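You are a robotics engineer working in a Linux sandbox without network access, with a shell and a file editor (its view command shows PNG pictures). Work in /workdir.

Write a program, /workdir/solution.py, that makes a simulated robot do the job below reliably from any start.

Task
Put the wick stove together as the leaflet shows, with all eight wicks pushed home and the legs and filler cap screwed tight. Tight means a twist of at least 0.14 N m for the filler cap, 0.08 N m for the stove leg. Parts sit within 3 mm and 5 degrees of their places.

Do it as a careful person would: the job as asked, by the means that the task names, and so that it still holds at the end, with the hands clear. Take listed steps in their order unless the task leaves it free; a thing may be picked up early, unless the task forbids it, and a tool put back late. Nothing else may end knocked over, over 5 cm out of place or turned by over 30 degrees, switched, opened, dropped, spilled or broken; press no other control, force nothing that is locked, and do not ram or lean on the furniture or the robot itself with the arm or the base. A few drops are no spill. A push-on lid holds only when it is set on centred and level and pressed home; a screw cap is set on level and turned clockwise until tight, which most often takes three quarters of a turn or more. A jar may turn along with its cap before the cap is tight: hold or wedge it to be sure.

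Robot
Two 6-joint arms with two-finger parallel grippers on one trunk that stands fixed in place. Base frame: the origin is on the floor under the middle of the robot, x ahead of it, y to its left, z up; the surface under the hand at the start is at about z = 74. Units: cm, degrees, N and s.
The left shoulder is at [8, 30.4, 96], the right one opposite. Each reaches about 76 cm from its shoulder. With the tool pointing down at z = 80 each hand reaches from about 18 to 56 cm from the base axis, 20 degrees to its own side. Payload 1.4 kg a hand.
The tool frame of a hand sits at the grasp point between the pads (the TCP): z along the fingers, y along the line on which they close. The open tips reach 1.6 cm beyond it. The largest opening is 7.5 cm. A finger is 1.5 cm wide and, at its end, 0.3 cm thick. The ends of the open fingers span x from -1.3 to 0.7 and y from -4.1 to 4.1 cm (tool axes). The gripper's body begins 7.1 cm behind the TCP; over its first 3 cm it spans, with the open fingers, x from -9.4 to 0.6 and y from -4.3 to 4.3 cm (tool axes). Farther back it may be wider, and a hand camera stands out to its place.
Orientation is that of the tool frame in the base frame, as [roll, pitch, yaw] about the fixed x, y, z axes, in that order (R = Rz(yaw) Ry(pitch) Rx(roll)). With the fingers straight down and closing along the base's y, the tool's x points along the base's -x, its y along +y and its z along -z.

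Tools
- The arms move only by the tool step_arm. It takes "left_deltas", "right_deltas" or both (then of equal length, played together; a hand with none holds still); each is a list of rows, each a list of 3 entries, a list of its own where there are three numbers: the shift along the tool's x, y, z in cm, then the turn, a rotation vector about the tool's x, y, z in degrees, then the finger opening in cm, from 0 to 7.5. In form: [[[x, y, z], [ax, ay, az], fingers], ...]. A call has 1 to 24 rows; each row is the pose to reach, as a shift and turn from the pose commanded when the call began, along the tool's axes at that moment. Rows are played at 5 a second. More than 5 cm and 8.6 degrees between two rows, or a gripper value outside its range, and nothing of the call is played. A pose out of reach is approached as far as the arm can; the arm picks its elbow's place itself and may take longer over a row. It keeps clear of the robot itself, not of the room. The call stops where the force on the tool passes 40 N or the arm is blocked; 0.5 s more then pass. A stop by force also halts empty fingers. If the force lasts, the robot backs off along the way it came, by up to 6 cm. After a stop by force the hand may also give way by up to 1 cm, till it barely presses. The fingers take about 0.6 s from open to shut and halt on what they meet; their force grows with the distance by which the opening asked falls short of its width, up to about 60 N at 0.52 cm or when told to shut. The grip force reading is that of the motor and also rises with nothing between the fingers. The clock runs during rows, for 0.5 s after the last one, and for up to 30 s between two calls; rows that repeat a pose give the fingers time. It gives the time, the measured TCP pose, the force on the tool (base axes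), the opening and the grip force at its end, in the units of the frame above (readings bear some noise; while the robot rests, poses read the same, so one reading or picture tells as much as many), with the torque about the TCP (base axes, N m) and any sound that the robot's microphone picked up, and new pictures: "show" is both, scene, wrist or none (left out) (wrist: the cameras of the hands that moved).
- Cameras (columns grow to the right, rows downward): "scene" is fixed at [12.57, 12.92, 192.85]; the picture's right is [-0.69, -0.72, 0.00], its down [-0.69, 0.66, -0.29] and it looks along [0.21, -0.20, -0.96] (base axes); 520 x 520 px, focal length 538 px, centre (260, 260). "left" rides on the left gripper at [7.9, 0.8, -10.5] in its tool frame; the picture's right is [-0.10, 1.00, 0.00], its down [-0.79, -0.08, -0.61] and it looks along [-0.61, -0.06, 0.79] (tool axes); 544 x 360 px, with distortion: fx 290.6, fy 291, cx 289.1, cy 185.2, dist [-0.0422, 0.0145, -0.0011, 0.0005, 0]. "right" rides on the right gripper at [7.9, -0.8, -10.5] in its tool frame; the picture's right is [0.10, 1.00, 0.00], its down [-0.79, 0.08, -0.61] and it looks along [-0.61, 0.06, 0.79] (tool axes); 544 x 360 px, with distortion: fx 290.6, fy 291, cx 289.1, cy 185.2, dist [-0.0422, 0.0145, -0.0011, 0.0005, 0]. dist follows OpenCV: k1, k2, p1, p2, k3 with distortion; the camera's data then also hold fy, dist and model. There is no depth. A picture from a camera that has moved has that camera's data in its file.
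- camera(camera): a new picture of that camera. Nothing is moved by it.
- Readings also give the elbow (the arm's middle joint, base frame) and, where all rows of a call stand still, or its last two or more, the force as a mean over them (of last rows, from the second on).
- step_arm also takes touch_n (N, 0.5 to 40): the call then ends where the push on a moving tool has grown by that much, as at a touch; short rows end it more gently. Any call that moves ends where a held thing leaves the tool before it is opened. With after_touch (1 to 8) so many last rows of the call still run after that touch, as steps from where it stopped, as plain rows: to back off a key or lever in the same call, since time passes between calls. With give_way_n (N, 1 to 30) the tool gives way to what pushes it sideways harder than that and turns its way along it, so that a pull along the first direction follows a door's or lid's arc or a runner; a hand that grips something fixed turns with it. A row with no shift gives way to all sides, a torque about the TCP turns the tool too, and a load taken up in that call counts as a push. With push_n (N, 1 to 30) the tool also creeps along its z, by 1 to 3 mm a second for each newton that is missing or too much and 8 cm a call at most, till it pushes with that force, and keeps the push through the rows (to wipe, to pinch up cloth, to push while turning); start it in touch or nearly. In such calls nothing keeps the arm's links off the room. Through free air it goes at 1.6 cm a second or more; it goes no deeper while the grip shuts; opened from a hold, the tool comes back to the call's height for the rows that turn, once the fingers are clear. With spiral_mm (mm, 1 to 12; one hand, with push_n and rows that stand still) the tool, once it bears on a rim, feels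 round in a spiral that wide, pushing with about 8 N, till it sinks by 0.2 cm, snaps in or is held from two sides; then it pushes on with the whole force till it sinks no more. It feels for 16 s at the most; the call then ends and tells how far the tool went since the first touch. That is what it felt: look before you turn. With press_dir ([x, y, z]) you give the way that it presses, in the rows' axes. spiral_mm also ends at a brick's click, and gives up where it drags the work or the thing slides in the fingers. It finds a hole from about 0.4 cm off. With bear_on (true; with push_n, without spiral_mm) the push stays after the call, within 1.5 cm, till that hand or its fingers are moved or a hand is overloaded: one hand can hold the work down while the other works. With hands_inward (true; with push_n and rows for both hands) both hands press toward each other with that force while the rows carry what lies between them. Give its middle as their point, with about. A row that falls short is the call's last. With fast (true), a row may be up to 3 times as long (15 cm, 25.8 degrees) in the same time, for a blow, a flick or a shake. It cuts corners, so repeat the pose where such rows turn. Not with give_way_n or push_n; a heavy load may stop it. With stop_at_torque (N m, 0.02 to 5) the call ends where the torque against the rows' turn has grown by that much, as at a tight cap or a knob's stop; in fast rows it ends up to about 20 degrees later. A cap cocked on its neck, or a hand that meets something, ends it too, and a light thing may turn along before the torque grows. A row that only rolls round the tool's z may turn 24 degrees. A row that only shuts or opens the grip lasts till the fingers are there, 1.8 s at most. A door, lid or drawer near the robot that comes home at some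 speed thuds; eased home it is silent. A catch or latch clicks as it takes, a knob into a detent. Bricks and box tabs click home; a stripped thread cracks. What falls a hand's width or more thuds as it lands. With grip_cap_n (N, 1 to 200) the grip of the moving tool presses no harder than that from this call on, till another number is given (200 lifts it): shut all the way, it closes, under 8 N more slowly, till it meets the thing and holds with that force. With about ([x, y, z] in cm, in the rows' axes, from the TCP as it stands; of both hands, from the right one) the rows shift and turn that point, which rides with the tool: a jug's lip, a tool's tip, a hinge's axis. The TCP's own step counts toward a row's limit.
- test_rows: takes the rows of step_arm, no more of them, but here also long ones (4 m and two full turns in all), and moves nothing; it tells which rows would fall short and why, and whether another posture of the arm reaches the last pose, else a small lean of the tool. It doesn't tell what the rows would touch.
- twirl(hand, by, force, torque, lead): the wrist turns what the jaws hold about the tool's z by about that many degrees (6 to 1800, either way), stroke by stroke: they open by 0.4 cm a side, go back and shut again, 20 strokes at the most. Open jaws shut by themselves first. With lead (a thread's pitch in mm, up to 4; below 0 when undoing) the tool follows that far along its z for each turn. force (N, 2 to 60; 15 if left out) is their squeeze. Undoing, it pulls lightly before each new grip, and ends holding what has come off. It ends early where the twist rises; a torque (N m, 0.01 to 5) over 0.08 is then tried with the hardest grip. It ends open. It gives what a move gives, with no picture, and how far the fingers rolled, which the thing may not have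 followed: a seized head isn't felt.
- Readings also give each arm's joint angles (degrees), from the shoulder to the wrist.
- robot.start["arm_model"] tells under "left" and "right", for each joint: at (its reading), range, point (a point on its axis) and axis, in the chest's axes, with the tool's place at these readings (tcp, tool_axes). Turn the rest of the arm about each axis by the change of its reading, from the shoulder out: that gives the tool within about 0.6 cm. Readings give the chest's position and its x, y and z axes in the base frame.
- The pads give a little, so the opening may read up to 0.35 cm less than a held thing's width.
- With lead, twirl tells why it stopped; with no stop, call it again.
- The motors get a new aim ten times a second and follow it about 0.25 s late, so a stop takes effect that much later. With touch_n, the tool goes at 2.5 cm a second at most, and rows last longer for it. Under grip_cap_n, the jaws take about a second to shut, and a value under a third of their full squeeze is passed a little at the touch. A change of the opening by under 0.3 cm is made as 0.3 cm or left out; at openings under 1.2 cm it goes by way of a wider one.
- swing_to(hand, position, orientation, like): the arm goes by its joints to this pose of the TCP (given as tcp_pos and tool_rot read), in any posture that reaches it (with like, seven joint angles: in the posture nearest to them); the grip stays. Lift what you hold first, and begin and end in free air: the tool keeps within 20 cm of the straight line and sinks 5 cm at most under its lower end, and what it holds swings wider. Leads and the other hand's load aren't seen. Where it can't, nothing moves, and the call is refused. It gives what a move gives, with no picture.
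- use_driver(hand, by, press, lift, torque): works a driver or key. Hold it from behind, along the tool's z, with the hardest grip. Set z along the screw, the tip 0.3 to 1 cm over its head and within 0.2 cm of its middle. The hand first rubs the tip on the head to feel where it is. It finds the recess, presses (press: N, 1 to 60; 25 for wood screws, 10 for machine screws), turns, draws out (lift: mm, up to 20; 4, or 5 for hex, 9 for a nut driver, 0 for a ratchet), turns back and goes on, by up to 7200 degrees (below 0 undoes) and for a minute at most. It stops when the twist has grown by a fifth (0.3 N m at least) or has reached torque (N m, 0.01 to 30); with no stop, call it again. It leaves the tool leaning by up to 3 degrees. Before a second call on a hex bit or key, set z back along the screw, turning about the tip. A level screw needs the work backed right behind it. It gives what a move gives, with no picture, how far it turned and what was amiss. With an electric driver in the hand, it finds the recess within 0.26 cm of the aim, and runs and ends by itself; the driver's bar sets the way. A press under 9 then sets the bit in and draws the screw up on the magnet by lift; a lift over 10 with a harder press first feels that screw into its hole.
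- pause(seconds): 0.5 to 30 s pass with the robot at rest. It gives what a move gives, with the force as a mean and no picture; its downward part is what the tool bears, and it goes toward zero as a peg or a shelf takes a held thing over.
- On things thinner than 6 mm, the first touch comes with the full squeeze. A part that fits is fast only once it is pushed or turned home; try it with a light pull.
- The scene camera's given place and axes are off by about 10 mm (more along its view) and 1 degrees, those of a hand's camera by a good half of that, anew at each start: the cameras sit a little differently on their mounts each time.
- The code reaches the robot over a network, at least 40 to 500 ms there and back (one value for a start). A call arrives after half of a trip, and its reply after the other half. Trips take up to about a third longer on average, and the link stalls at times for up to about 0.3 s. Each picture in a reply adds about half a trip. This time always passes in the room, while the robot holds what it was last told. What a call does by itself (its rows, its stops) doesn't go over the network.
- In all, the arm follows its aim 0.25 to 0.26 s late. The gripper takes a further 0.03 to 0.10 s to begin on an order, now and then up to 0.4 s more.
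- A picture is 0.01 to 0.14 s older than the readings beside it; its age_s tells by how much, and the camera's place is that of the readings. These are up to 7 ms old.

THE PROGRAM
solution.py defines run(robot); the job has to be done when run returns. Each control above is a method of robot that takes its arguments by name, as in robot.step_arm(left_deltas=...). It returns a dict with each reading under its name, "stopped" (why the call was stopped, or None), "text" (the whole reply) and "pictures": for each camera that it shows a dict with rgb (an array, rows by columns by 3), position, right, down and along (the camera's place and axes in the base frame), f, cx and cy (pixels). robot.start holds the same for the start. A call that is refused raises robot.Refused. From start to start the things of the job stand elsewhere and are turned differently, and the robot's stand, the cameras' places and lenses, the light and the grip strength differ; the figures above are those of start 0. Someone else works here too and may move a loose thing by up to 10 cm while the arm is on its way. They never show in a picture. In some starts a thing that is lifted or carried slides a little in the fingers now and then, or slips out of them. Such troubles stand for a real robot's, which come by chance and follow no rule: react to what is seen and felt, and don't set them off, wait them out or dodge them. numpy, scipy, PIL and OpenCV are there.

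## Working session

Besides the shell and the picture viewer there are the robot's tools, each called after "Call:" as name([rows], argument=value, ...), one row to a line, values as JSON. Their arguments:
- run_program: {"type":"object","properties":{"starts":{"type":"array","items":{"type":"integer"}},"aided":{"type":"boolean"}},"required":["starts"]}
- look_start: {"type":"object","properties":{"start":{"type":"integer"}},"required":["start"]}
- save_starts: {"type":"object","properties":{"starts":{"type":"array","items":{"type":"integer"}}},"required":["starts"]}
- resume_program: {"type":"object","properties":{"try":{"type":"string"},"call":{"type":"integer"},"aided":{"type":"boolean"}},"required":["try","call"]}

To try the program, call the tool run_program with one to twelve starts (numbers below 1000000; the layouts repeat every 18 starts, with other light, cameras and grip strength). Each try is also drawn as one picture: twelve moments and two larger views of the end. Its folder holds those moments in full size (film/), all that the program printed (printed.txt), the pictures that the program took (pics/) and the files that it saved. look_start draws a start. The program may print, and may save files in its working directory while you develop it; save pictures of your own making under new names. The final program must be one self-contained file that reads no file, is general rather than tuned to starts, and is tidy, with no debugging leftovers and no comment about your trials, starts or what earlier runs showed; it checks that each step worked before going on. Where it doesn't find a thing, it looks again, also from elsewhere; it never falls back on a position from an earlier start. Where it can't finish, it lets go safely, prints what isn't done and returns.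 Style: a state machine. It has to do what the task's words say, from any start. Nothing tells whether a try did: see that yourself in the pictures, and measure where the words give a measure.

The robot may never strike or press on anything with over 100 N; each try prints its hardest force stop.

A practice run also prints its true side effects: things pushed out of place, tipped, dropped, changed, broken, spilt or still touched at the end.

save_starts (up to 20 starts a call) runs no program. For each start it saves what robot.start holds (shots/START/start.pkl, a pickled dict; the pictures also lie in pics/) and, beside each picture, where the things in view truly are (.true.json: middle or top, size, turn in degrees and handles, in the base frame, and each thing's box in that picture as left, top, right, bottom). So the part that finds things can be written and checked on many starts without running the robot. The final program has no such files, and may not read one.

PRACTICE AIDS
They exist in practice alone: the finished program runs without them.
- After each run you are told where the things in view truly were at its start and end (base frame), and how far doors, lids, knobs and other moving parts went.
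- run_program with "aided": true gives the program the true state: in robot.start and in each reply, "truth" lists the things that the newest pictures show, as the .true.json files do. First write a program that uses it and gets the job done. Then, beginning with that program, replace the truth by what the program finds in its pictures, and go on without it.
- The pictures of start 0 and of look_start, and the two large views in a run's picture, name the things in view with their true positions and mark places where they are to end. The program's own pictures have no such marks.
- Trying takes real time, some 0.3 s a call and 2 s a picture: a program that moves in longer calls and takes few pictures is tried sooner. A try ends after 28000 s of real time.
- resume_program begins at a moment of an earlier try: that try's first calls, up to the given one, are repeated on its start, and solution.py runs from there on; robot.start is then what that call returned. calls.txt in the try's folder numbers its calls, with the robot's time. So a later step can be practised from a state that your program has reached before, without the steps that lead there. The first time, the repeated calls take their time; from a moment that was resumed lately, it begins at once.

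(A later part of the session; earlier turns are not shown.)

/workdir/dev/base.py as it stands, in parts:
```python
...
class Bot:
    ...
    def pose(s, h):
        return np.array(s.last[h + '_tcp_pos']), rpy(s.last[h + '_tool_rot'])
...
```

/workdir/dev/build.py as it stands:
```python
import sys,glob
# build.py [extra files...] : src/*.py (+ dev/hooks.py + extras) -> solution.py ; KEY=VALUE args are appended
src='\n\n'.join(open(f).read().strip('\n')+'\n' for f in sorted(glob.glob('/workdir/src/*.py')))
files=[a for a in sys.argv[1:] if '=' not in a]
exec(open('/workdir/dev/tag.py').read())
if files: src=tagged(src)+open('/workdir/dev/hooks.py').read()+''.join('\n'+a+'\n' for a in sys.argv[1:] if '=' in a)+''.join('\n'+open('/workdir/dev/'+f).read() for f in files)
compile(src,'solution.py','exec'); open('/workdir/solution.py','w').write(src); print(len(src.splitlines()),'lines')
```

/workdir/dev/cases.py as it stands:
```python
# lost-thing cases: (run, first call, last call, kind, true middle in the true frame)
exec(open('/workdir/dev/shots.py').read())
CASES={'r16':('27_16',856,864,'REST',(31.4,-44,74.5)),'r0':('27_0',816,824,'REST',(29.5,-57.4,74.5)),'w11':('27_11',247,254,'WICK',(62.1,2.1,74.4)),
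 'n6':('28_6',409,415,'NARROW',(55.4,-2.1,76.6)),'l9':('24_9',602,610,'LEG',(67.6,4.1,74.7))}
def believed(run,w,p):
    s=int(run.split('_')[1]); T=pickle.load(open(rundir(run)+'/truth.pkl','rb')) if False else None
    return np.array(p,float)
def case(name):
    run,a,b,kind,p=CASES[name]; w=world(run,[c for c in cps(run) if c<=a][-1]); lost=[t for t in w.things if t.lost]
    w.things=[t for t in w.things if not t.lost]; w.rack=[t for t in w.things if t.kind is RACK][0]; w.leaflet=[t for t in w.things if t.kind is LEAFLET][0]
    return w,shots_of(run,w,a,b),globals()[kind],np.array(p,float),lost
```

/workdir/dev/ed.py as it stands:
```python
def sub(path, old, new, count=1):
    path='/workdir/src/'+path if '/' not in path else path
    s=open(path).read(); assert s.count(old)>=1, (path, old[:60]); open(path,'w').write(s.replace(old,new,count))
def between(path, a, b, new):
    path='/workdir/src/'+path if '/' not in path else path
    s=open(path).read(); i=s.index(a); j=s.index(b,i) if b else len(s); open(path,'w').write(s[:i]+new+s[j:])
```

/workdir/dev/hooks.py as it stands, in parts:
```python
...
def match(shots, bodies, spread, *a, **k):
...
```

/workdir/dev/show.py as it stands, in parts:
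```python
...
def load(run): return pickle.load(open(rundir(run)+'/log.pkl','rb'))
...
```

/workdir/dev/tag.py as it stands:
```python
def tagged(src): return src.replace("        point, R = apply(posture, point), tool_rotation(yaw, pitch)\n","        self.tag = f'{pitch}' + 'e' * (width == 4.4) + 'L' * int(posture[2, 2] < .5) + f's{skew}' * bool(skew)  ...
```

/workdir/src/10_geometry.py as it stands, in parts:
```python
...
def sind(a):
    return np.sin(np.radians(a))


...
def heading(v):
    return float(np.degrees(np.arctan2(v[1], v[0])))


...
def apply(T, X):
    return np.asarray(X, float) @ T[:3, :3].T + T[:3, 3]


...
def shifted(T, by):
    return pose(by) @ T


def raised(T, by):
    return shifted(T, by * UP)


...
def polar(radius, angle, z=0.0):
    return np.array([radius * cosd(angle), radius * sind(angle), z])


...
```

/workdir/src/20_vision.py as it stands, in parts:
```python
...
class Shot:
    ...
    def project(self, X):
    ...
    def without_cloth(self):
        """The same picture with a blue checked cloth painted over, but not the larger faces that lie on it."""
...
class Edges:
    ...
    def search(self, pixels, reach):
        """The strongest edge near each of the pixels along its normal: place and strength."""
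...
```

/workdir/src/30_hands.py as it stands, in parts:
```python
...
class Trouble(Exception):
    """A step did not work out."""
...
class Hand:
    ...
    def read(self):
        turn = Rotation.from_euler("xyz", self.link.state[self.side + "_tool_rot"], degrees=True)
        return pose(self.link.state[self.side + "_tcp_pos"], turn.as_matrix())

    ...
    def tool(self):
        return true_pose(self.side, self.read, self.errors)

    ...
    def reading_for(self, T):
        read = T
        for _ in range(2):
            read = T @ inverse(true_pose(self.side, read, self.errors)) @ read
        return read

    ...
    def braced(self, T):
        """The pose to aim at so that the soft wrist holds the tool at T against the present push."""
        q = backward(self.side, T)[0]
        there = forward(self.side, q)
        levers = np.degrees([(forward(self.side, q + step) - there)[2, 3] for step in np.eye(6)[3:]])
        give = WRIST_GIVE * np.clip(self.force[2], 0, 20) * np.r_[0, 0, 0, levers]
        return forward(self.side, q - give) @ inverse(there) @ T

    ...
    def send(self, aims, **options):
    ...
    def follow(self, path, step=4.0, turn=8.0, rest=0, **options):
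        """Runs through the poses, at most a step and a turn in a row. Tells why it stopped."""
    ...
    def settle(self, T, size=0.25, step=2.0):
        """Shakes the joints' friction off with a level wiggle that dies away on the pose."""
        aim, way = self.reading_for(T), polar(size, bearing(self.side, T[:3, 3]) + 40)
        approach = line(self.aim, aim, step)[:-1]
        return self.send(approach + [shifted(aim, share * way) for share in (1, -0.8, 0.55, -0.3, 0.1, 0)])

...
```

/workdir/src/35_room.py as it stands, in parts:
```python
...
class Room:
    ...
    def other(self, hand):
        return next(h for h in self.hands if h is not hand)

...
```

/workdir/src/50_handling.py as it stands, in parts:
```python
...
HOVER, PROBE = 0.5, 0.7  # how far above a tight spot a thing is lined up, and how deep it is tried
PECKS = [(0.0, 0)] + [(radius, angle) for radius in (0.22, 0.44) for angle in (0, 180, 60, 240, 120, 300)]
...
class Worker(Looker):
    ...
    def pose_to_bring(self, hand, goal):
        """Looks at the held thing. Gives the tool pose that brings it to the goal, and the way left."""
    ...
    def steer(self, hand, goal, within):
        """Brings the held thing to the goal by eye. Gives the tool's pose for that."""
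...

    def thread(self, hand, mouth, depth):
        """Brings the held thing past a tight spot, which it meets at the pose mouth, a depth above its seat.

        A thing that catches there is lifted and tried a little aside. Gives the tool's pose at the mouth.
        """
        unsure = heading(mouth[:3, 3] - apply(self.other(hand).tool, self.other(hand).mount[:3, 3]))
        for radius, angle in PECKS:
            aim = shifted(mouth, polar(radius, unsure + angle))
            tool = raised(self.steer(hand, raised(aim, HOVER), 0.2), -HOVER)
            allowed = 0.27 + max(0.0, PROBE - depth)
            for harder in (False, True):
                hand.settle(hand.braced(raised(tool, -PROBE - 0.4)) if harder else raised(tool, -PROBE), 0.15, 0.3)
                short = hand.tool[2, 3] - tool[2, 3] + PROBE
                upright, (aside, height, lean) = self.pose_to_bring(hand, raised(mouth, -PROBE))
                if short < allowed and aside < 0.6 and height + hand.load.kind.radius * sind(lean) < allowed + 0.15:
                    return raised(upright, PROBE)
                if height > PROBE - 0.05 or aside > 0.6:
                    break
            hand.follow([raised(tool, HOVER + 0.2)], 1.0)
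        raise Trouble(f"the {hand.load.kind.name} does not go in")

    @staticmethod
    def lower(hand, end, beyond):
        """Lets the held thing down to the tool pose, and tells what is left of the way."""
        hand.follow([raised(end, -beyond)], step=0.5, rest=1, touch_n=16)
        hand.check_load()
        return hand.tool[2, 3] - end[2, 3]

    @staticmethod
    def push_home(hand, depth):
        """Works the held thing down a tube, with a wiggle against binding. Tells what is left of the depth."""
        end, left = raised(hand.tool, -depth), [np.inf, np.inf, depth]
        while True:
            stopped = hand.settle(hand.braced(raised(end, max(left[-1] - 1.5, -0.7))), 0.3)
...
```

View /tmp/a.png

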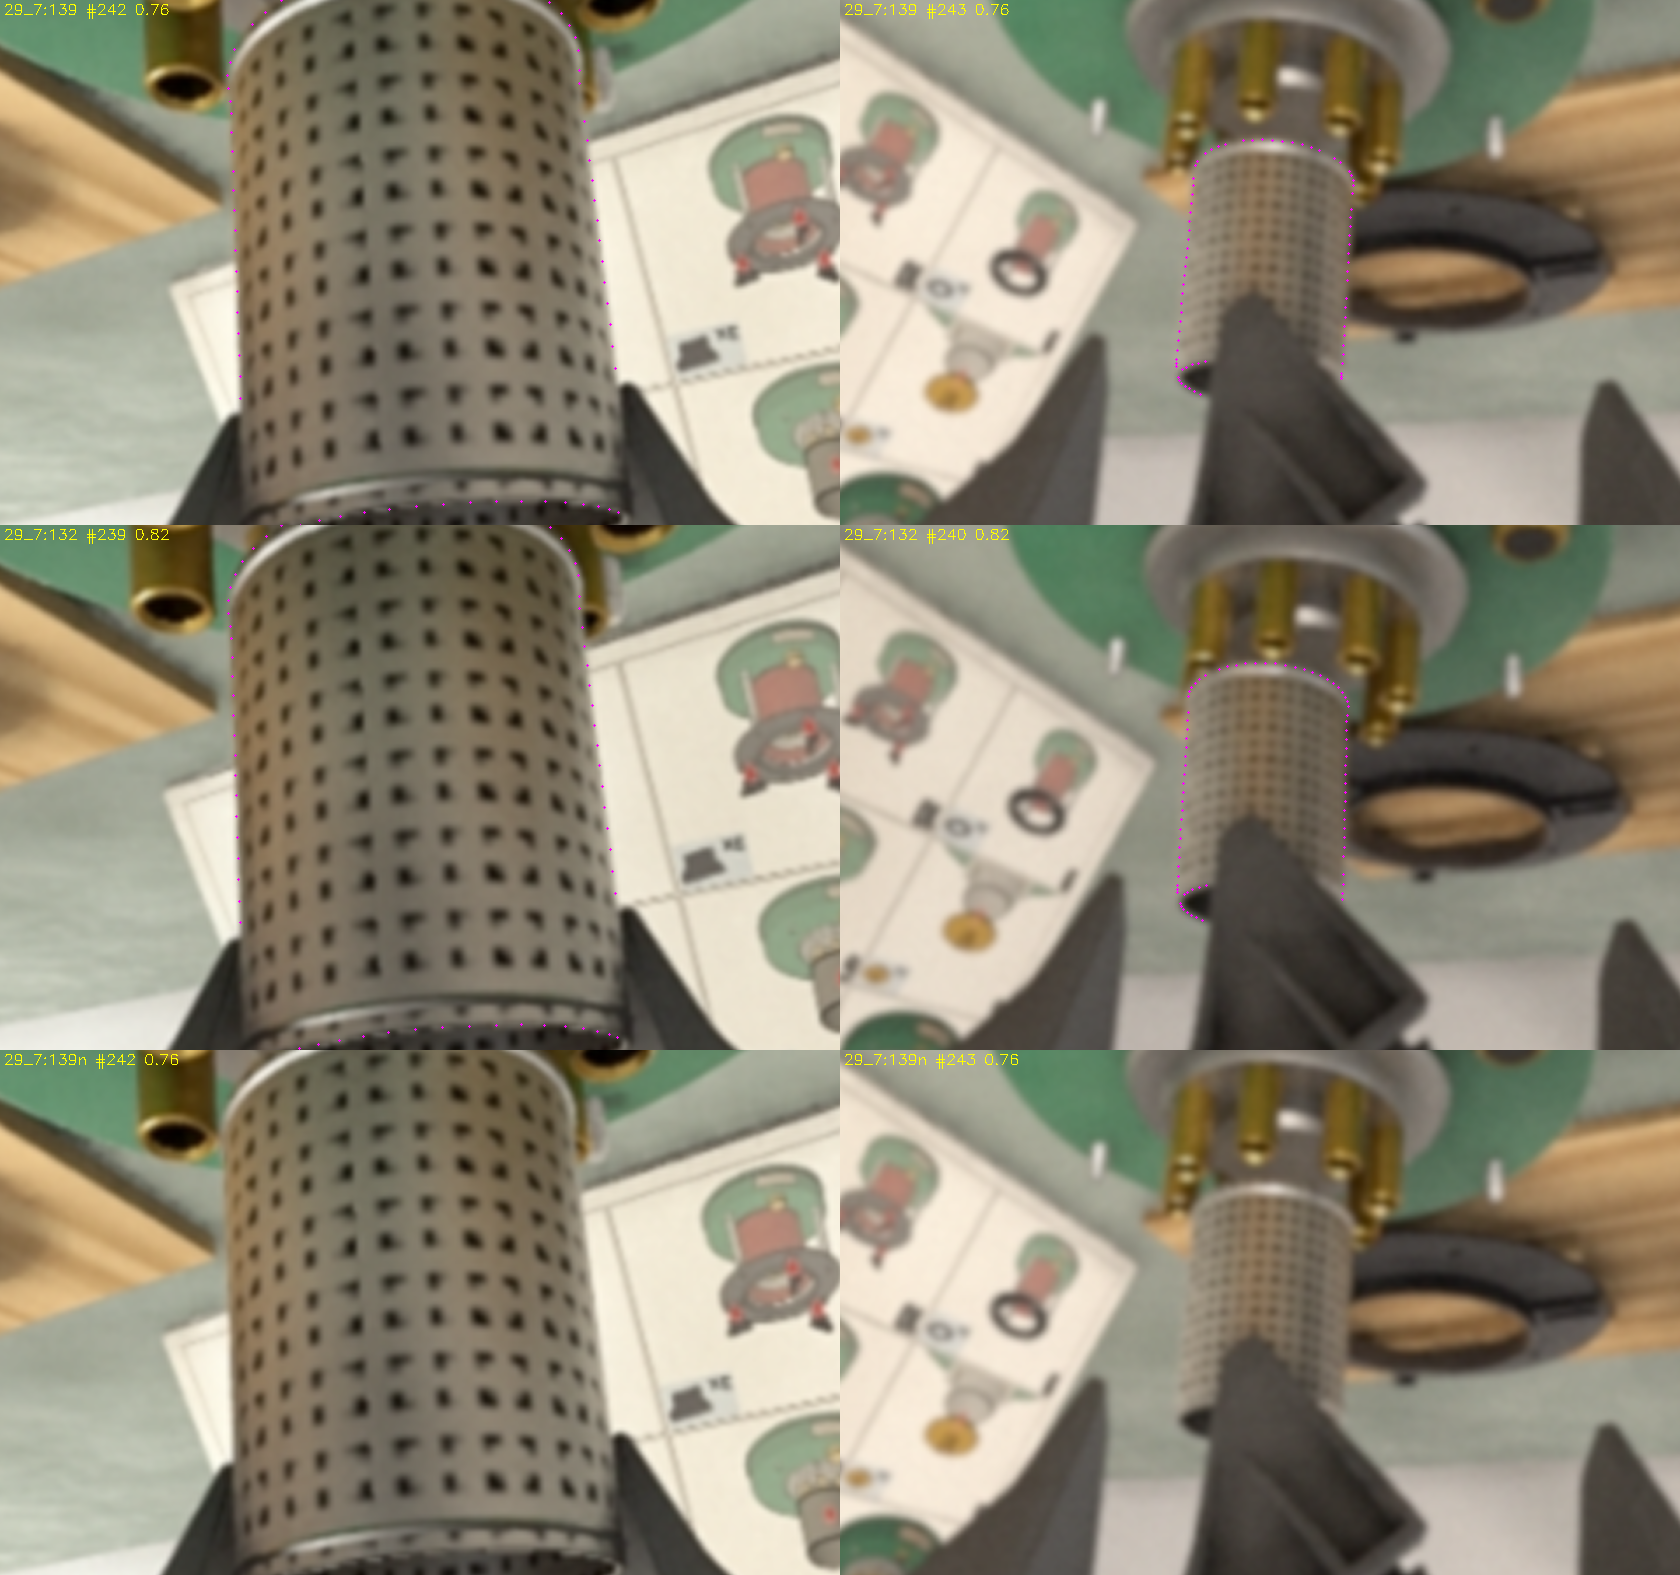

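```bash
cd /workdir && sed -n 1,150p src/30_hands.py; cat dev/pecks.py
```

```text
# ---------------------------------------------------------------------------------------------
# The hands
# ---------------------------------------------------------------------------------------------


class Trouble(Exception):
    """A step did not work out."""


class Link:
    """The robot, and the newest of its readings."""

    def __init__(self, robot):
        self.robot, self.state = robot, dict(robot.start)

    def call(self, control, **arguments):
        try:
            reply = getattr(self.robot, control)(**arguments)
        except self.robot.Refused as refusal:
            raise Trouble(f"{control} was refused: {refusal}") from refusal
        self.state.update(reply)
        return reply

    def picture(self, camera):
        return self.call("camera", camera=camera)["pictures"][camera]


WRIST_GIVE = 0.026  # degrees by which a wrist joint yields for each N cm

# An arm's errors: six joint offsets, the sag of three joints, and the tool's shift and turn.
USUAL_ERRORS = np.array([0, 0, 0, 0, 0, 0, 0.3, 0.15, 0.35, 0.1, 0, -0.2, 0, 0, 0], float)
ERROR_SPREAD = np.array([1, 1.2, 0.9, 2, 1.6, 1.6, 0.7, 0.25, 0.25, 0.15, 0.12, 0.15, 0.3, 0.3, 0.3])


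def true_pose(side, read, errors):
    """Where the tool is when it reads as given."""
    q = backward(side, read)[0]
    out = norm((np.vstack([arm_points(side, q), read[:3, 3]]) - arm_root(side))[:, :2])
    hand = 0.6 * out[3] + 0.4 * out[4]
    levers = np.array([(out[1] + out[2] + 2 * hand) / 100 - 1,
                       (0.3 * out[2] + 0.7 * hand - out[1]) / 25 - 1, (hand - out[2]) / 10])
    bent = q + errors[:6] + np.r_[0, errors[6:9] * levers, 0, 0]
    return forward(side, bent) @ inverse(forward(side, q)) @ read @ pose(errors[9:12], from_rotvec(errors[12:]))


TRUNK = Solid([(6, y, 0, 7.2, 80, 99.6) for y in (-30, 30)], [((-15, -43.8, 81.8), (17.2, 43.8, 85.7))])
BEAM = Thing(Kind("beam", Shape().box(*TRUNK.boxes[0], FINGER), TRUNK), pose((0.3, 0, 0.3)))
HAND_CORNERS = np.array([(6.9, 0, -11.8, 2.3), (-4.4, 0, -16.6, 3.6), (0, 0, 0, 3.2)]
                        + [(x, y, -5.7, 1.7) for x in (-1.0, -7.7) for y in (-4.2, 4.2)])


def trunk_gap(T):
    """How far a hand at this pose is from where the robot guards its own trunk."""
    if T[0, 3] > 40:
        return 9.0
    return (TRUNK.distance(apply(T, HAND_CORNERS[:, :3])) - HAND_CORNERS[:, 3]).min()


def line(A, B, step=1.0, turn=4.0):
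    """Poses along the straight way from A to B, without A."""
    distance, angle = gap(A, B)
    count = int(max(1, np.ceil(distance / step), np.ceil(angle / turn)))
    return [between(A, B, k / count) for k in range(1, count + 1)]


class Hand:
    """One arm with its gripper and camera. It is steered by true poses, not by readings."""

    def __init__(self, link, side):
        self.link, self.side = link, side
        self.errors = USUAL_ERRORS.copy()
        self.mount = inverse(self.read) @ stated_camera(link.state["pictures"][side])
        self.aim, self.asked = self.read, WIDEST
        self.load, self.held_width = None, 0.0
        self.hold, self.sure_hold = None, None  # the load's pose in the tool: as last seen, and since it last slid

    @property
    def read(self):
        turn = Rotation.from_euler("xyz", self.link.state[self.side + "_tool_rot"], degrees=True)
        return pose(self.link.state[self.side + "_tcp_pos"], turn.as_matrix())

    @property
    def tool(self):
        return true_pose(self.side, self.read, self.errors)

    @property
    def opening(self):
        return self.link.state[self.side + "_opening"]

    @property
    def force(self):
        return np.array(self.link.state[self.side + "_force"])

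    def reading_for(self, T):
        read = T
        for _ in range(2):
            read = T @ inverse(true_pose(self.side, read, self.errors)) @ read
        return read

    def joints_for(self, T):
        read = self.reading_for(T)
        q, leeway = backward(self.side, read)
        return q, min(leeway, 4 * trunk_gap(read))

    def pose_for(self, q):
        return true_pose(self.side, forward(self.side, q), self.errors)

    def braced(self, T):
        """The pose to aim at so that the soft wrist holds the tool at T against the present push."""
        q = backward(self.side, T)[0]
        there = forward(self.side, q)
        levers = np.degrees([(forward(self.side, q + step) - there)[2, 3] for step in np.eye(6)[3:]])
        give = WRIST_GIVE * np.clip(self.force[2], 0, 20) * np.r_[0, 0, 0, levers]
        return forward(self.side, q - give) @ inverse(there) @ T

    def shot(self):
        picture, tool = self.link.picture(self.side), self.tool
        shot = Shot(picture, tool @ self.mount, gripper_bodies(tool, self.opening))
        shot.taken = self, self.read, self.opening
        return shot

    def send(self, aims, **options):
        rows = []
        for aim in aims:
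            delta = inverse(self.aim) @ aim
            rows.append([delta[:3, 3].tolist(), to_rotvec(delta).tolist(), float(min(self.asked, WIDEST))])
        reply = self.link.call("step_arm", **{self.side + "_deltas": rows}, **options)
        self.aim = self.read if reply["stopped"] else aims[-1]
        if self.load:
            self.load.T = self.tool @ self.hold
        return reply["stopped"]

    def follow(self, path, step=4.0, turn=8.0, rest=0, **options):
        """Runs through the poses, at most a step and a turn in a row. Tells why it stopped."""
        fine = [self.aim]
        for T in path:
            fine += line(fine[-1], self.reading_for(T), step / 4, turn / 4)
        aims = [self.aim]
        for here, ahead in zip(fine[1:], fine[2:]):
            distance, angle = gap(aims[-1], ahead)
            if distance > step or angle > turn:
                aims.append(here)
        aims = aims[1:] + [fine[-1]] * (1 + rest)
        for first in range(0, len(aims), 24):
            stopped = self.send(aims[first:first + 24], **options)
            if stopped:
                return stopped
        return None

    def settle(self, T, size=0.25, step=2.0):
# pecks.py run regex-of-kind : per peck: last OFF before probe, probe drop, force, fits and OFF after
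import sys,re,glob
num,*s=sys.argv[1].split('_')
for d in sorted(glob.glob(f'/workdir/runs/{int(num):03d}_start{s[0] if s else "*"}')):
    L=open(d+'/log.txt').read().split('\n'); kind=''; z=0; off=''; wait=None
    for l in L:
        if l.startswith('-- '):
            kind=l[3:]
            if re.search(sys.argv[2],kind) and kind.startswith(('release','fasten','press')): print('     =>',d[-2:],re.sub(r'array|\s+',' ',kind)[:70])
        if not(kind.startswith('insert') and re.search(sys.argv[2],kind)): continue
        m=re.match(r'#(\d+) t\d+ . (\d+)x (\S+)cm .*> (\S+),(\S+),(\S+) F (\S+)',l)
        if m:
            if int(m[2])>=8 and float(m[3])>1.1: wait=f"#{m[1]} {off} at {m[4]},{m[5]},{m[6]} drop {z-float(m[6]):.2f} F{m[7].split(',')[2]}"
            z=float(m[6])
        m=re.match(r'\s+fit(\d+) (.*?) \[\d+, \d+\] a=(\S+)',l)
        if m and wait: wait+=f' {m[1]}:{m[3]}'
        if l.strip().startswith('OFF'):
            off=re.sub(r'\s+',' ',l.strip()[4:])
            if wait: print(wait,off); wait=None
        if 'TROUBLE' in l: print(wait or '',l); wait=None
```

```bash
cd /workdir && sed -n 150,217p src/30_hands.py; cat > /tmp/p.py <<'E'
import re,glob,collections
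import numpy as np
R=collections.defaultdict(list)
for d in sorted(glob.glob('/workdir/runs/02[3-9]_start*')):
    kind='';n=0;plan=''
    for l in open(d+'/log.txt'):
        if 'PLAN' in l: plan=re.search(r's (left|right) (\S+)',l)[2]
        if l.startswith('-- '):
            if kind.startswith('insert'): R[kind[7:].strip()].append((n,plan,d[-11:].lstrip('/0').replace('_start','_')))
            kind=l[3:];n=0
        if 'PECK' in l: n+=1
base={'narrow sleeve':2,'wide sleeve':3,'casing':2}
for k,v in R.items():
    b=base.get(k,1); print(k,len(v),'extra pecks:',dict(sorted(collections.Counter(n-b for n,_,_ in v).items())),[f'{r}:p{p}+{n-b}' for n,p,r in v if n-b>2])
print(collections.Counter((p,n>2) for n,p,_ in R['narrow sleeve']))
E
python3 /tmp/p.py
```

```text
    def settle(self, T, size=0.25, step=2.0):
        """Shakes the joints' friction off with a level wiggle that dies away on the pose."""
        aim, way = self.reading_for(T), polar(size, bearing(self.side, T[:3, 3]) + 40)
        approach = line(self.aim, aim, step)[:-1]
        return self.send(approach + [shifted(aim, share * way) for share in (1, -0.8, 0.55, -0.3, 0.1, 0)])

    def glide(self, path, step=4.0, within=0.3):
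        """Runs through free air and comes to rest on the last pose."""
        stopped = self.follow(path, step, rest=1)
        for attempt in range(3):
            self.check_load()
            distance, angle = gap(self.tool, path[-1])
            if not stopped and distance < within and angle < 6 * within:
                return
            if attempt or distance > 1:
                self.aim = self.read
            if stopped or distance > 3 or angle > 8:
                raise Trouble(f"the {self.side} arm was held up")
            stopped = self.settle(path[-1])

    def grip(self, opening, **options):
        self.asked = float(np.clip(opening, 0, WIDEST))
        self.send([self.aim], **options)
        return self.opening

    def check_load(self):
        if self.load and self.opening < 0.5 * self.held_width:
            thing, self.load = self.load, None
            thing.lost = True
            raise Trouble(f"the {thing.kind.name} slipped out of the fingers")

    def find_mount(self, shots):
        """Finds how the camera sits on the gripper, from the open fingers in its pictures."""
        views = [shot.from_pose(self.mount, ()) for shot in shots]
        *fingers, palm = gripper_bodies(np.eye(4), WIDEST)
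        outcome = match(views, fingers, [0.45, 0.45, 0.45, 0.4, 0.4, 0.4], 0.8, 8, pose(self.mount[:3, 3]),
                        others=[palm], jump=24, reaches=(10, 6, 4, 3, 2, 2))
        if outcome.good(0.6):
            self.mount = inverse(outcome.motion) @ self.mount
        return outcome.good(0.6)


def reposed(shot):
    """A shot, with its camera placed by what is now known of the arm."""
    hand, read, opening = shot.taken
    tool = true_pose(hand.side, read, hand.errors)
    return shot.from_pose(tool @ hand.mount, gripper_bodies(tool, opening))


def calibrate(hands, sightings, tank):
    """Finds the arms' errors and the tank's pose from (hand, reading, tank in its camera)."""
    def unpack(x):
        errors = dict(zip(hands, USUAL_ERRORS + x[3:].reshape(2, -1) * ERROR_SPREAD))
        return tank @ pose((x[0], x[1], 0), rot_z(x[2])), errors

    def misfit(x):
        T, errors = unpack(x)
        parts = [x[:3] / (3, 3, 6), x[3:]]
        for hand, read, seen in sightings:
            off = inverse(raised(T, 8)) @ true_pose(hand.side, read, errors[hand]) @ hand.mount @ seen
            parts += [apply(off, 8 * UP) / 0.15, to_rotvec(off) / 0.3]
        return np.concatenate(parts)

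    start = np.zeros(3 + 2 * len(USUAL_ERRORS))
    T, errors = unpack(least_squares(misfit, start, loss="soft_l1", f_scale=2, max_nfev=12, ftol=1e-3).x)
    for hand in hands:
        hand.errors = errors[hand]
    return T
filler cap 43 extra pecks: {0: 33, 2: 1, 12: 9} ['29_10:p20+12', '29_10:p20+12', '29_10:p30+12', '29_2:p20+12', '29_2:p20+12', '29_2:p20+12', '29_3:p30+12', '29_3:p30+12', '29_3:p30+12']
wick 265 extra pecks: {0: 249, 1: 6, 2: 5, 4: 3, 6: 1, 7: 1} ['27_11:p40+4', '27_11:p40+4', '27_17:p20+6', '27_17:p20+7', '27_17:p30+4']
narrow sleeve 36 extra pecks: {0: 27, 4: 3, 5: 1, 10: 1, 12: 4} ['23_1:p30+5', '24_10:p30+4', '24_11:p40+12', '24_12:p50+10', '27_9:p30+4', '28_16:p30+12', '29_10:p20+4', '29_7:p40+12', '29_7:p40+12']
flame spreader 32 extra pecks: {0: 32} []
wide sleeve 32 extra pecks: {0: 29, 1: 1, 2: 2} []
casing 31 extra pecks: {0: 31} []
leg 68 extra pecks: {0: 52, 1: 7, 2: 6, 3: 2, 4: 1} ['23_6:p30+3', '24_12:p60+3', '28_0:p30+4']
top ring 19 extra pecks: {0: 16, 1: 2, 3: 1} ['27_3:p20+3']
pan rest 66 extra pecks: {0: 50, 1: 1, 2: 1, 3: 1, 4: 1, 5: 1, 12: 11} ['23_3:p40+12', '23_3:p40+12', '23_3:p40+12', '23_3:p40+12', '23_3:p40+12', '23_3:p40+12', '23_3:p40+12', '23_3:p40+12', '24_10:p40+12', '24_10:p40+12', '24_12:p40+5', '27_3:p-20eL+12', '27_3:p-20eL+4', '27_9:p40+3']
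Counter({('30', False): 10, ('10', False): 7, ('40', False): 6, ('30', True): 4, ('40', True): 3, ('20', False): 3, ('50', True): 1, ('20', True): 1, ('50', False): 1})
```

```bash
cd /workdir && cat > /tmp/p.py <<'E'
import re,glob,sys
import numpy as np
for r in sys.argv[1:]:
    a,b=r.split('_'); kind=''; prev=None; out=[]; wait=None; first=None
    for l in open(f'/workdir/runs/0{a}_start{b}/log.txt'):
        if l.startswith('-- '):
            kind=l[3:]
            if kind.startswith('insert narrow'): out.append('\n  '); first=None
        if not kind.startswith('insert narrow'): continue
        m=re.match(r'#(\d+) t\d+ (.) (\d+)x (\S+)cm .*> (\S+),(\S+),(\S+) F (\S+)',l)
        if m:
            p=np.array(m.groups()[4:7],float)
            if int(m[3])>=7:
                if first is None: first=p
                u=p[:2]-(8,30 if m[2]=='l' else -30); u/=np.hypot(*u); M=np.array([u,(-u[1],u[0])])
                wait='(%.2f,%.2f)>(%.2f,%.2f,%.2f)F%s'%(*M@(prev-first)[:2],*M@(p-first)[:2],prev[2]-p[2],m[8].split(',')[2])
            prev=p
        if 'OFF' in l and wait: out.append(wait.replace('0.','.')+' l%.1f;'%float(l.strip()[:-1].split()[-1])); wait=None
    print(r,' '.join(out[:17]))
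E
python3 /tmp/p.py 23_1 24_10 24_11 24_12 27_9 28_16 29_10 29_7 29_1 29_2 29_8 28_0 28_14
```

```text
23_1 
   (.03,.01)>(.00,.00,1.09)F-0 l0.9; (-.01,-.30)>(.08,-.25,.59)F10 l0.8; (.08,.03)>(.13,.07,.52)F10 l0.4; (-.07,-.55)>(.04,-.60,.58)F10 l0.8; (-.09,.11)>(.05,.13,.55)F11 l1.1; (.07,-.44)>(.09,-.49,.58)F10 l0.5; (-.24,-.08)>(-.23,-.07,1.17)F-1 l0.1;
24_10 
   (-.02,.05)>(.00,.00,1.19)F-1 l0.5; (.00,.00)>(.15,-.11,.39)F6 l2.2; (.13,-.21)>(.20,-.18,.75)F6 l1.2; (.16,.41)>(.25,.44,.63)F8 l1.3; (.26,-.12)>(.44,-.18,.58)F7 l1.3; (-.08,.32)>(-.04,.31,1.16)F1 l0.4;
24_11 
   (.10,.09)>(.00,.00,1.33)F-0 l0.4; (.09,.37)>(.14,.24,.69)F6 l1.0; (.07,-.10)>(.20,.01,.56)F5 l0.2; (.01,.52)>(.09,.65,.66)F6 l0.6; (.12,.01)>(.15,.10,.54)F6 l0.7; (-.25,.56)>(.02,.68,.65)F6 l1.6; (.18,.58)>(.22,.62,.69)F7 l0.4; (-.18,.02)>(.08,.06,.44)F5 l1.5; (-.05,-.30)>(.14,-.29,.65)F9 l1.1; (-.14,.70)>(.13,.77,.31)F8 l0.5; (.28,-.01)>(.35,.00,.48)F8 l0.7; (-.35,.62)>(.01,.60,.63)F5 l1.3; (.21,.55)>(.28,.56,.45)F10 l0.4; (-.41,-.17)>(-.11,-.16,.53)F4 l1.0; 
   (.21,-.00)>(.00,.00,1.43)F-0 l1.0;
24_12 
   (.03,-.01)>(.00,.00,1.25)F-0 l4.8; (.05,.49)>(.14,.46,.66)F6 l1.6; (.04,.32)>(.11,.31,.69)F6 l1.1; (-.02,.53)>(.09,.55,.61)F6 l1.8; (.17,.42)>(.18,.40,.77)F8 l1.0; (-.07,.43)>(.18,.53,.61)F3 l0.9; (.21,.57)>(.19,.59,.65)F8 l1.1; (-.08,.03)>(.14,.07,.64)F4 l1.9; (.17,-.28)>(.30,-.27,.68)F5 l1.6; (-.03,.86)>(.10,.80,.53)F7 l2.2; (.41,.39)>(.44,.40,.65)F8 l0.5; (-.23,.19)>(-.07,.19,.99)F-1 l2.4;
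27_9 
   (-.01,-.00)>(.00,.00,1.01)F1 l0.6; (.13,.32)>(.05,.37,.78)F7 l0.8; (.16,-.21)>(.34,-.23,.49)F8 l0.9; (-.05,.56)>(-.01,.67,.43)F10 l1.0; (.09,-.03)>(.27,.01,.46)F9 l0.5; (-.01,-.02)>(-.09,.03,1.03)F0 l0.5;
28_16 
   (.11,.08)>(.00,.00,1.19)F-1 l0.9; (-.08,.06)>(.06,.13,.53)F7 l1.2; (.10,-.20)>(.07,-.22,.61)F8 l0.5; (-.14,.21)>(-.19,.31,.42)F11 l0.8; (.04,.00)>(.11,.10,.49)F7 l0.7; (-.29,.24)>(-.25,.35,.69)F7 l1.2; (.16,.25)>(.30,.27,.51)F9 l1.3; (-.06,-.34)>(.02,-.42,.57)F5 l2.7; (.16,-.54)>(.10,-.56,.53)F7 l0.5; (-.14,.49)>(-.13,.45,.52)F9 l0.8; (.33,-.15)>(.30,-.11,.57)F11 l0.3; (-.47,.06)>(-.34,.21,.48)F7 l1.8; (.09,.44)>(.07,.50,.28)F7 l0.4; (-.33,-.44)>(-.13,-.44,.51)F8 l1.2; 
   (-.03,.05)>(.00,.00,1.07)F1 l0.8;
29_10 
   (.05,.02)>(.00,.00,1.29)F1 l0.5; (-.01,.13)>(.42,.11,.54)F7 l2.2; (.42,.11)>(.63,.07,.19)F7 l4.9; (.29,-.05)>(.23,-.09,.60)F5 l0.8; (.22,.32)>(.21,.32,.65)F8 l2.6; (.30,-.15)>(.18,-.19,.71)F6 l0.4; (-.17,.10)>(.04,.07,1.06)F-1 l1.6;
29_7 
   (.03,-.02)>(.00,.00,1.26)F-1 l0.3; (.01,.13)>(.64,.11,.59)F4 l2.5; (.14,.26)>(.58,.28,.59)F6 l2.0; (.09,-.46)>(.63,-.45,.59)F5 l2.2; (-.07,.19)>(.42,.25,.67)F6 l2.0; (.29,-.32)>(.80,-.28,.52)F5 l2.2; (-.16,-.19)>(.35,-.22,.54)F4 l1.8; (.28,.12)>(.79,.17,.62)F4 l2.1; (.06,.52)>(.60,.52,.51)F6 l1.9; (.08,-.66)>(.55,-.70,.56)F5 l1.9; (-.32,.28)>(.26,.28,.54)F5 l1.6; (.46,-.37)>(1.11,-.39,.42)F3 l2.4; (-.33,-.28)>(.20,-.32,.51)F5 l1.7; (.50,.18)>(.96,.28,.64)F4 l1.6; 
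   (.02,-.01)>(.00,.00,1.18)F-0 l0.4;
29_1 
   (.03,-.06)>(.00,.00,1.13)F1 l0.5; (-.05,-.06)>(-.08,-.07,1.23)F-0 l0.4;
29_2 
   (.00,.03)>(.00,.00,1.20)F1 l0.3; (.13,.06)>(.15,.05,1.23)F-1 l0.3;
29_8 
   (-.03,.02)>(.00,.00,1.15)F-1 l0.2; (-.01,.03)>(-.05,.03,1.13)F1 l0.1;
28_0 
   (.15,-.00)>(.00,.00,1.24)F2 l0.8; (.23,.15)>(.26,.15,1.19)F1 l0.7;
28_14 
   (-.09,-.08)>(.00,.00,1.08)F1 l0.3; (-.00,.50)>(.00,.47,1.18)F-2 l0.4;
```

```bash
cd /workdir && cat > /tmp/e.py <<'E'
exec(open('/workdir/dev/ed.py').read())
sub('30_hands.py',"    def glide(self","""    def rub(self, T, radius):
        \"\"\"Goes once round a level circle about the pose, and ends on the pose.\"\"\"
        aim = self.reading_for(T)
        self.send([shifted(aim, polar(radius, angle)) for angle in range(0, 451, 30)] + [aim, aim])

    def glide(self""")
between('50_handling.py',"    def thread(self","    @staticmethod\n    def lower",'''    def thread(self, hand, mouth, depth):
        """Brings the held thing past a tight spot, which it meets at the pose mouth, a depth above its seat.

        A thing that catches there is lifted and tried a little aside. Gives the tool's pose at the mouth.
        """
        unsure = heading(mouth[:3, 3] - apply(self.other(hand).tool, self.other(hand).mount[:3, 3]))
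        allowed = 0.27 + max(0.0, PROBE - depth)
        for radius, angle in PECKS:
            aim = shifted(mouth, polar(radius, unsure + angle))
            deep = raised(self.steer(hand, raised(aim, HOVER), 0.2), -HOVER - PROBE)
            self.feel_in(hand, deep, allowed)
            for harder in (False, True):
                if harder:
                    hand.settle(hand.braced(raised(deep, -0.4)), 0.15, 0.3)
                short = hand.tool[2, 3] - deep[2, 3]
                upright, (aside, height, lean) = self.pose_to_bring(hand, raised(mouth, -PROBE))
                if short < allowed and aside < 0.6 and height + hand.load.kind.radius * sind(lean) < allowed + 0.15:
                    return raised(upright, PROBE)
                if height > PROBE - 0.05 or aside > 0.6:
                    break
            hand.follow([raised(deep, PROBE + HOVER + 0.2)], 1.0)
        raise Trouble(f"the {hand.load.kind.name} does not go in")

    @staticmethod
    def feel_in(hand, deep, allowed):
        """Lowers the tool to a pose. A short thing that stays too high is rubbed round in widening circles."""
        hand.settle(deep, 0.15, 0.3)
        pressed = hand.braced(deep)
        for radius in (0.3, 0.45, 0.6):
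            if hand.load.kind.height < 8 and hand.tool[2, 3] > deep[2, 3] + allowed + 0.05:
                hand.rub(pressed, radius)

''')
E
python3 /tmp/e.py; grep -nE "EV (narrow|wide)|^-- recover|checkpoint" runs/029_start4/log.txt | sed -n 8,30p | cut -c1-120;  grep -B9 -m3 -E "EV (narrow) sleeve 4" runs/029_start4/log.txt | grep -oE "^#[0-9]+" | tr '\n' ' '; grep -B9 -m1 -E "EV (wide) sleeve 4" runs/029_start4/log.txt | grep -oE "^#[0-9]+" | tr '\n' ' '
```

```text
242:-- recover narrow sleeve (array([-12.7 , -18.26,  -7.4 ]), 90)
252:   EV narrow sleeve 4 0.28@22,-5 0.27@20,-17 0.24@23,-13 0.24@20,-8 0.6s
253:   EV narrow sleeve 4 0.12@29,-5 0.11@32,-6 0.11@30,-8 0.10@27,-7 0.8s
294:   EV narrow sleeve 6 0.30@22,-21 0.28@29,-10 0.26@22,-14 0.26@25,-17 2.1s
295:   EV narrow sleeve 6 0.18@29,-7 0.16@30,-10 0.10@33,-7 0.07@38,-43 4.5s
351:   EV narrow sleeve 6 0.29@20,17 0.24@23,52 0.23@23,18 0.22@25,49 1.2s
352:   EV narrow sleeve 6 0.00@22,21 0.00@17,48 0.00@17,13 0.00@17,13 0.5s
374:-- recover narrow sleeve (array([-12.7 , -18.26,  -7.4 ]), 90)
381:   EV narrow sleeve 4 0.17@39,26 0.13@49,23 0.13@36,23 0.12@29,15 0.4s
382:   EV narrow sleeve 4 0.03@36,-1 0.02@28,1 0.00@37,2 0.00@30,4 0.2s
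392:   EV narrow sleeve 6 0.33@19,25 0.28@17,17 0.26@19,55 0.21@18,52 1.3s
393:   EV narrow sleeve 6 0.01@17,53 0.01@20,31 0.01@29,42 0.00@21,19 0.6s
418:   EV narrow sleeve 6 0.31@22,-10 0.30@22,-15 0.28@22,-5 0.27@20,-17 1.0s
419:   EV narrow sleeve 6 0.12@30,-7 0.08@30,-10 0.08@33,-3 0.07@33,-6 2.4s
469:-- recover narrow sleeve (array([-12.51, -18.37,  -7.4 ]), 90)
479:   EV narrow sleeve 4 0.27@29,-15 0.24@21,-14 0.19@21,3 0.19@24,0 1.2s
480:   EV narrow sleeve 4 0.15@32,-7 0.11@32,-4 0.09@35,-6 0.06@33,-16 2.6s
510:   EV narrow sleeve 6 0.26@29,-8 0.23@23,-6 0.22@26,0 0.20@29,-24 1.4s
511:   EV narrow sleeve 6 0.14@32,-7 0.10@35,-15 0.09@29,-7 0.08@33,-12 1.8s
563:   EV narrow sleeve 6 0.27@17,56 0.26@18,60 0.24@17,21 0.20@20,26 5.1s
564:   EV narrow sleeve 6 0.10@65,26 0.07@65,23 0.06@61,27 0.06@68,26 1.0s
611:== checkpoint 386 0 done real 1413s cpu 359s
625:-- recover wide sleeve (array([ 17.74, -33.02,  -7.05]), 90)
#199 #200 #201 #202 #203 #205 #207 #209 #211 #261 #263 #265 #267 #269 #396 #397 #398 #399 #400 #402 #404 #406 #408 
```

```bash
cd /workdir && python3 dev/build.py; for s in 3; do grep -B9 -m1 -E "EV (narrow) sleeve 4" runs/029_start$s/log.txt | grep -oE "^#[0-9]+" | tr '\n' ' '; done; echo; grep -E "EV wide" runs/029_start4/log.txt | head -4; sed -i "s/ 'n6':/ 'n4':('29_4',206,212,'NARROW',(30.3,-5.8,77.6)),'w4':('29_4',403,409,'WIDE',(61.7,-18.4,78.3)),'n6':/" dev/cases.py; cat > /tmp/v.py <<'E'
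exec(open('/workdir/dev/cases.py').read())
rows=[]
for name in ('n4','w4'):
    w,shots,kind,p,lost=case(name); shots=[s.without_cloth() for s in shots]
    ims=[]
    for s in shots:
        c=cv2.GaussianBlur(np.sqrt(np.abs(cv2.cornerMinEigenVal(s.relief, 3))), (0, 0), 2)
        im=np.uint8(np.clip(s.rgb,0,255)); x,y=np.clip(s.project(p).astype(int),(110,80),(434,280)); b=np.s_[y-80:y+80,x-110:x+110]
        ims.append(np.vstack([im[b],np.dstack([np.uint8(np.clip(c*60,0,255))]*3)[b]]))
    rows.append(np.hstack(ims))
cv2.imwrite('/tmp/a.png',cv2.resize(np.vstack(rows)[...,::-1],None,fx=1.6,fy=1.6))
E
python3 /tmp/v.py
```

```text
2499 lines
#581 #582 #583 #584 #585 #587 #589 #591 #593 
   EV wide sleeve 22 0.42@51,-11 0.23@47,-13 0.22@17,-19 0.21@28,60 15.9s
   EV wide sleeve 4 0.18@58,-13 0.13@61,-16 0.12@61,-13 0.11@64,-14 0.9s
   EV wide sleeve 4 0.15@59,-15 0.13@60,-19 0.10@62,-16 0.09@59,-12 1.8s
   EV wide sleeve 6 0.19@30,-13 0.19@26,2 0.18@31,-2 0.18@23,-3 2.9s
```

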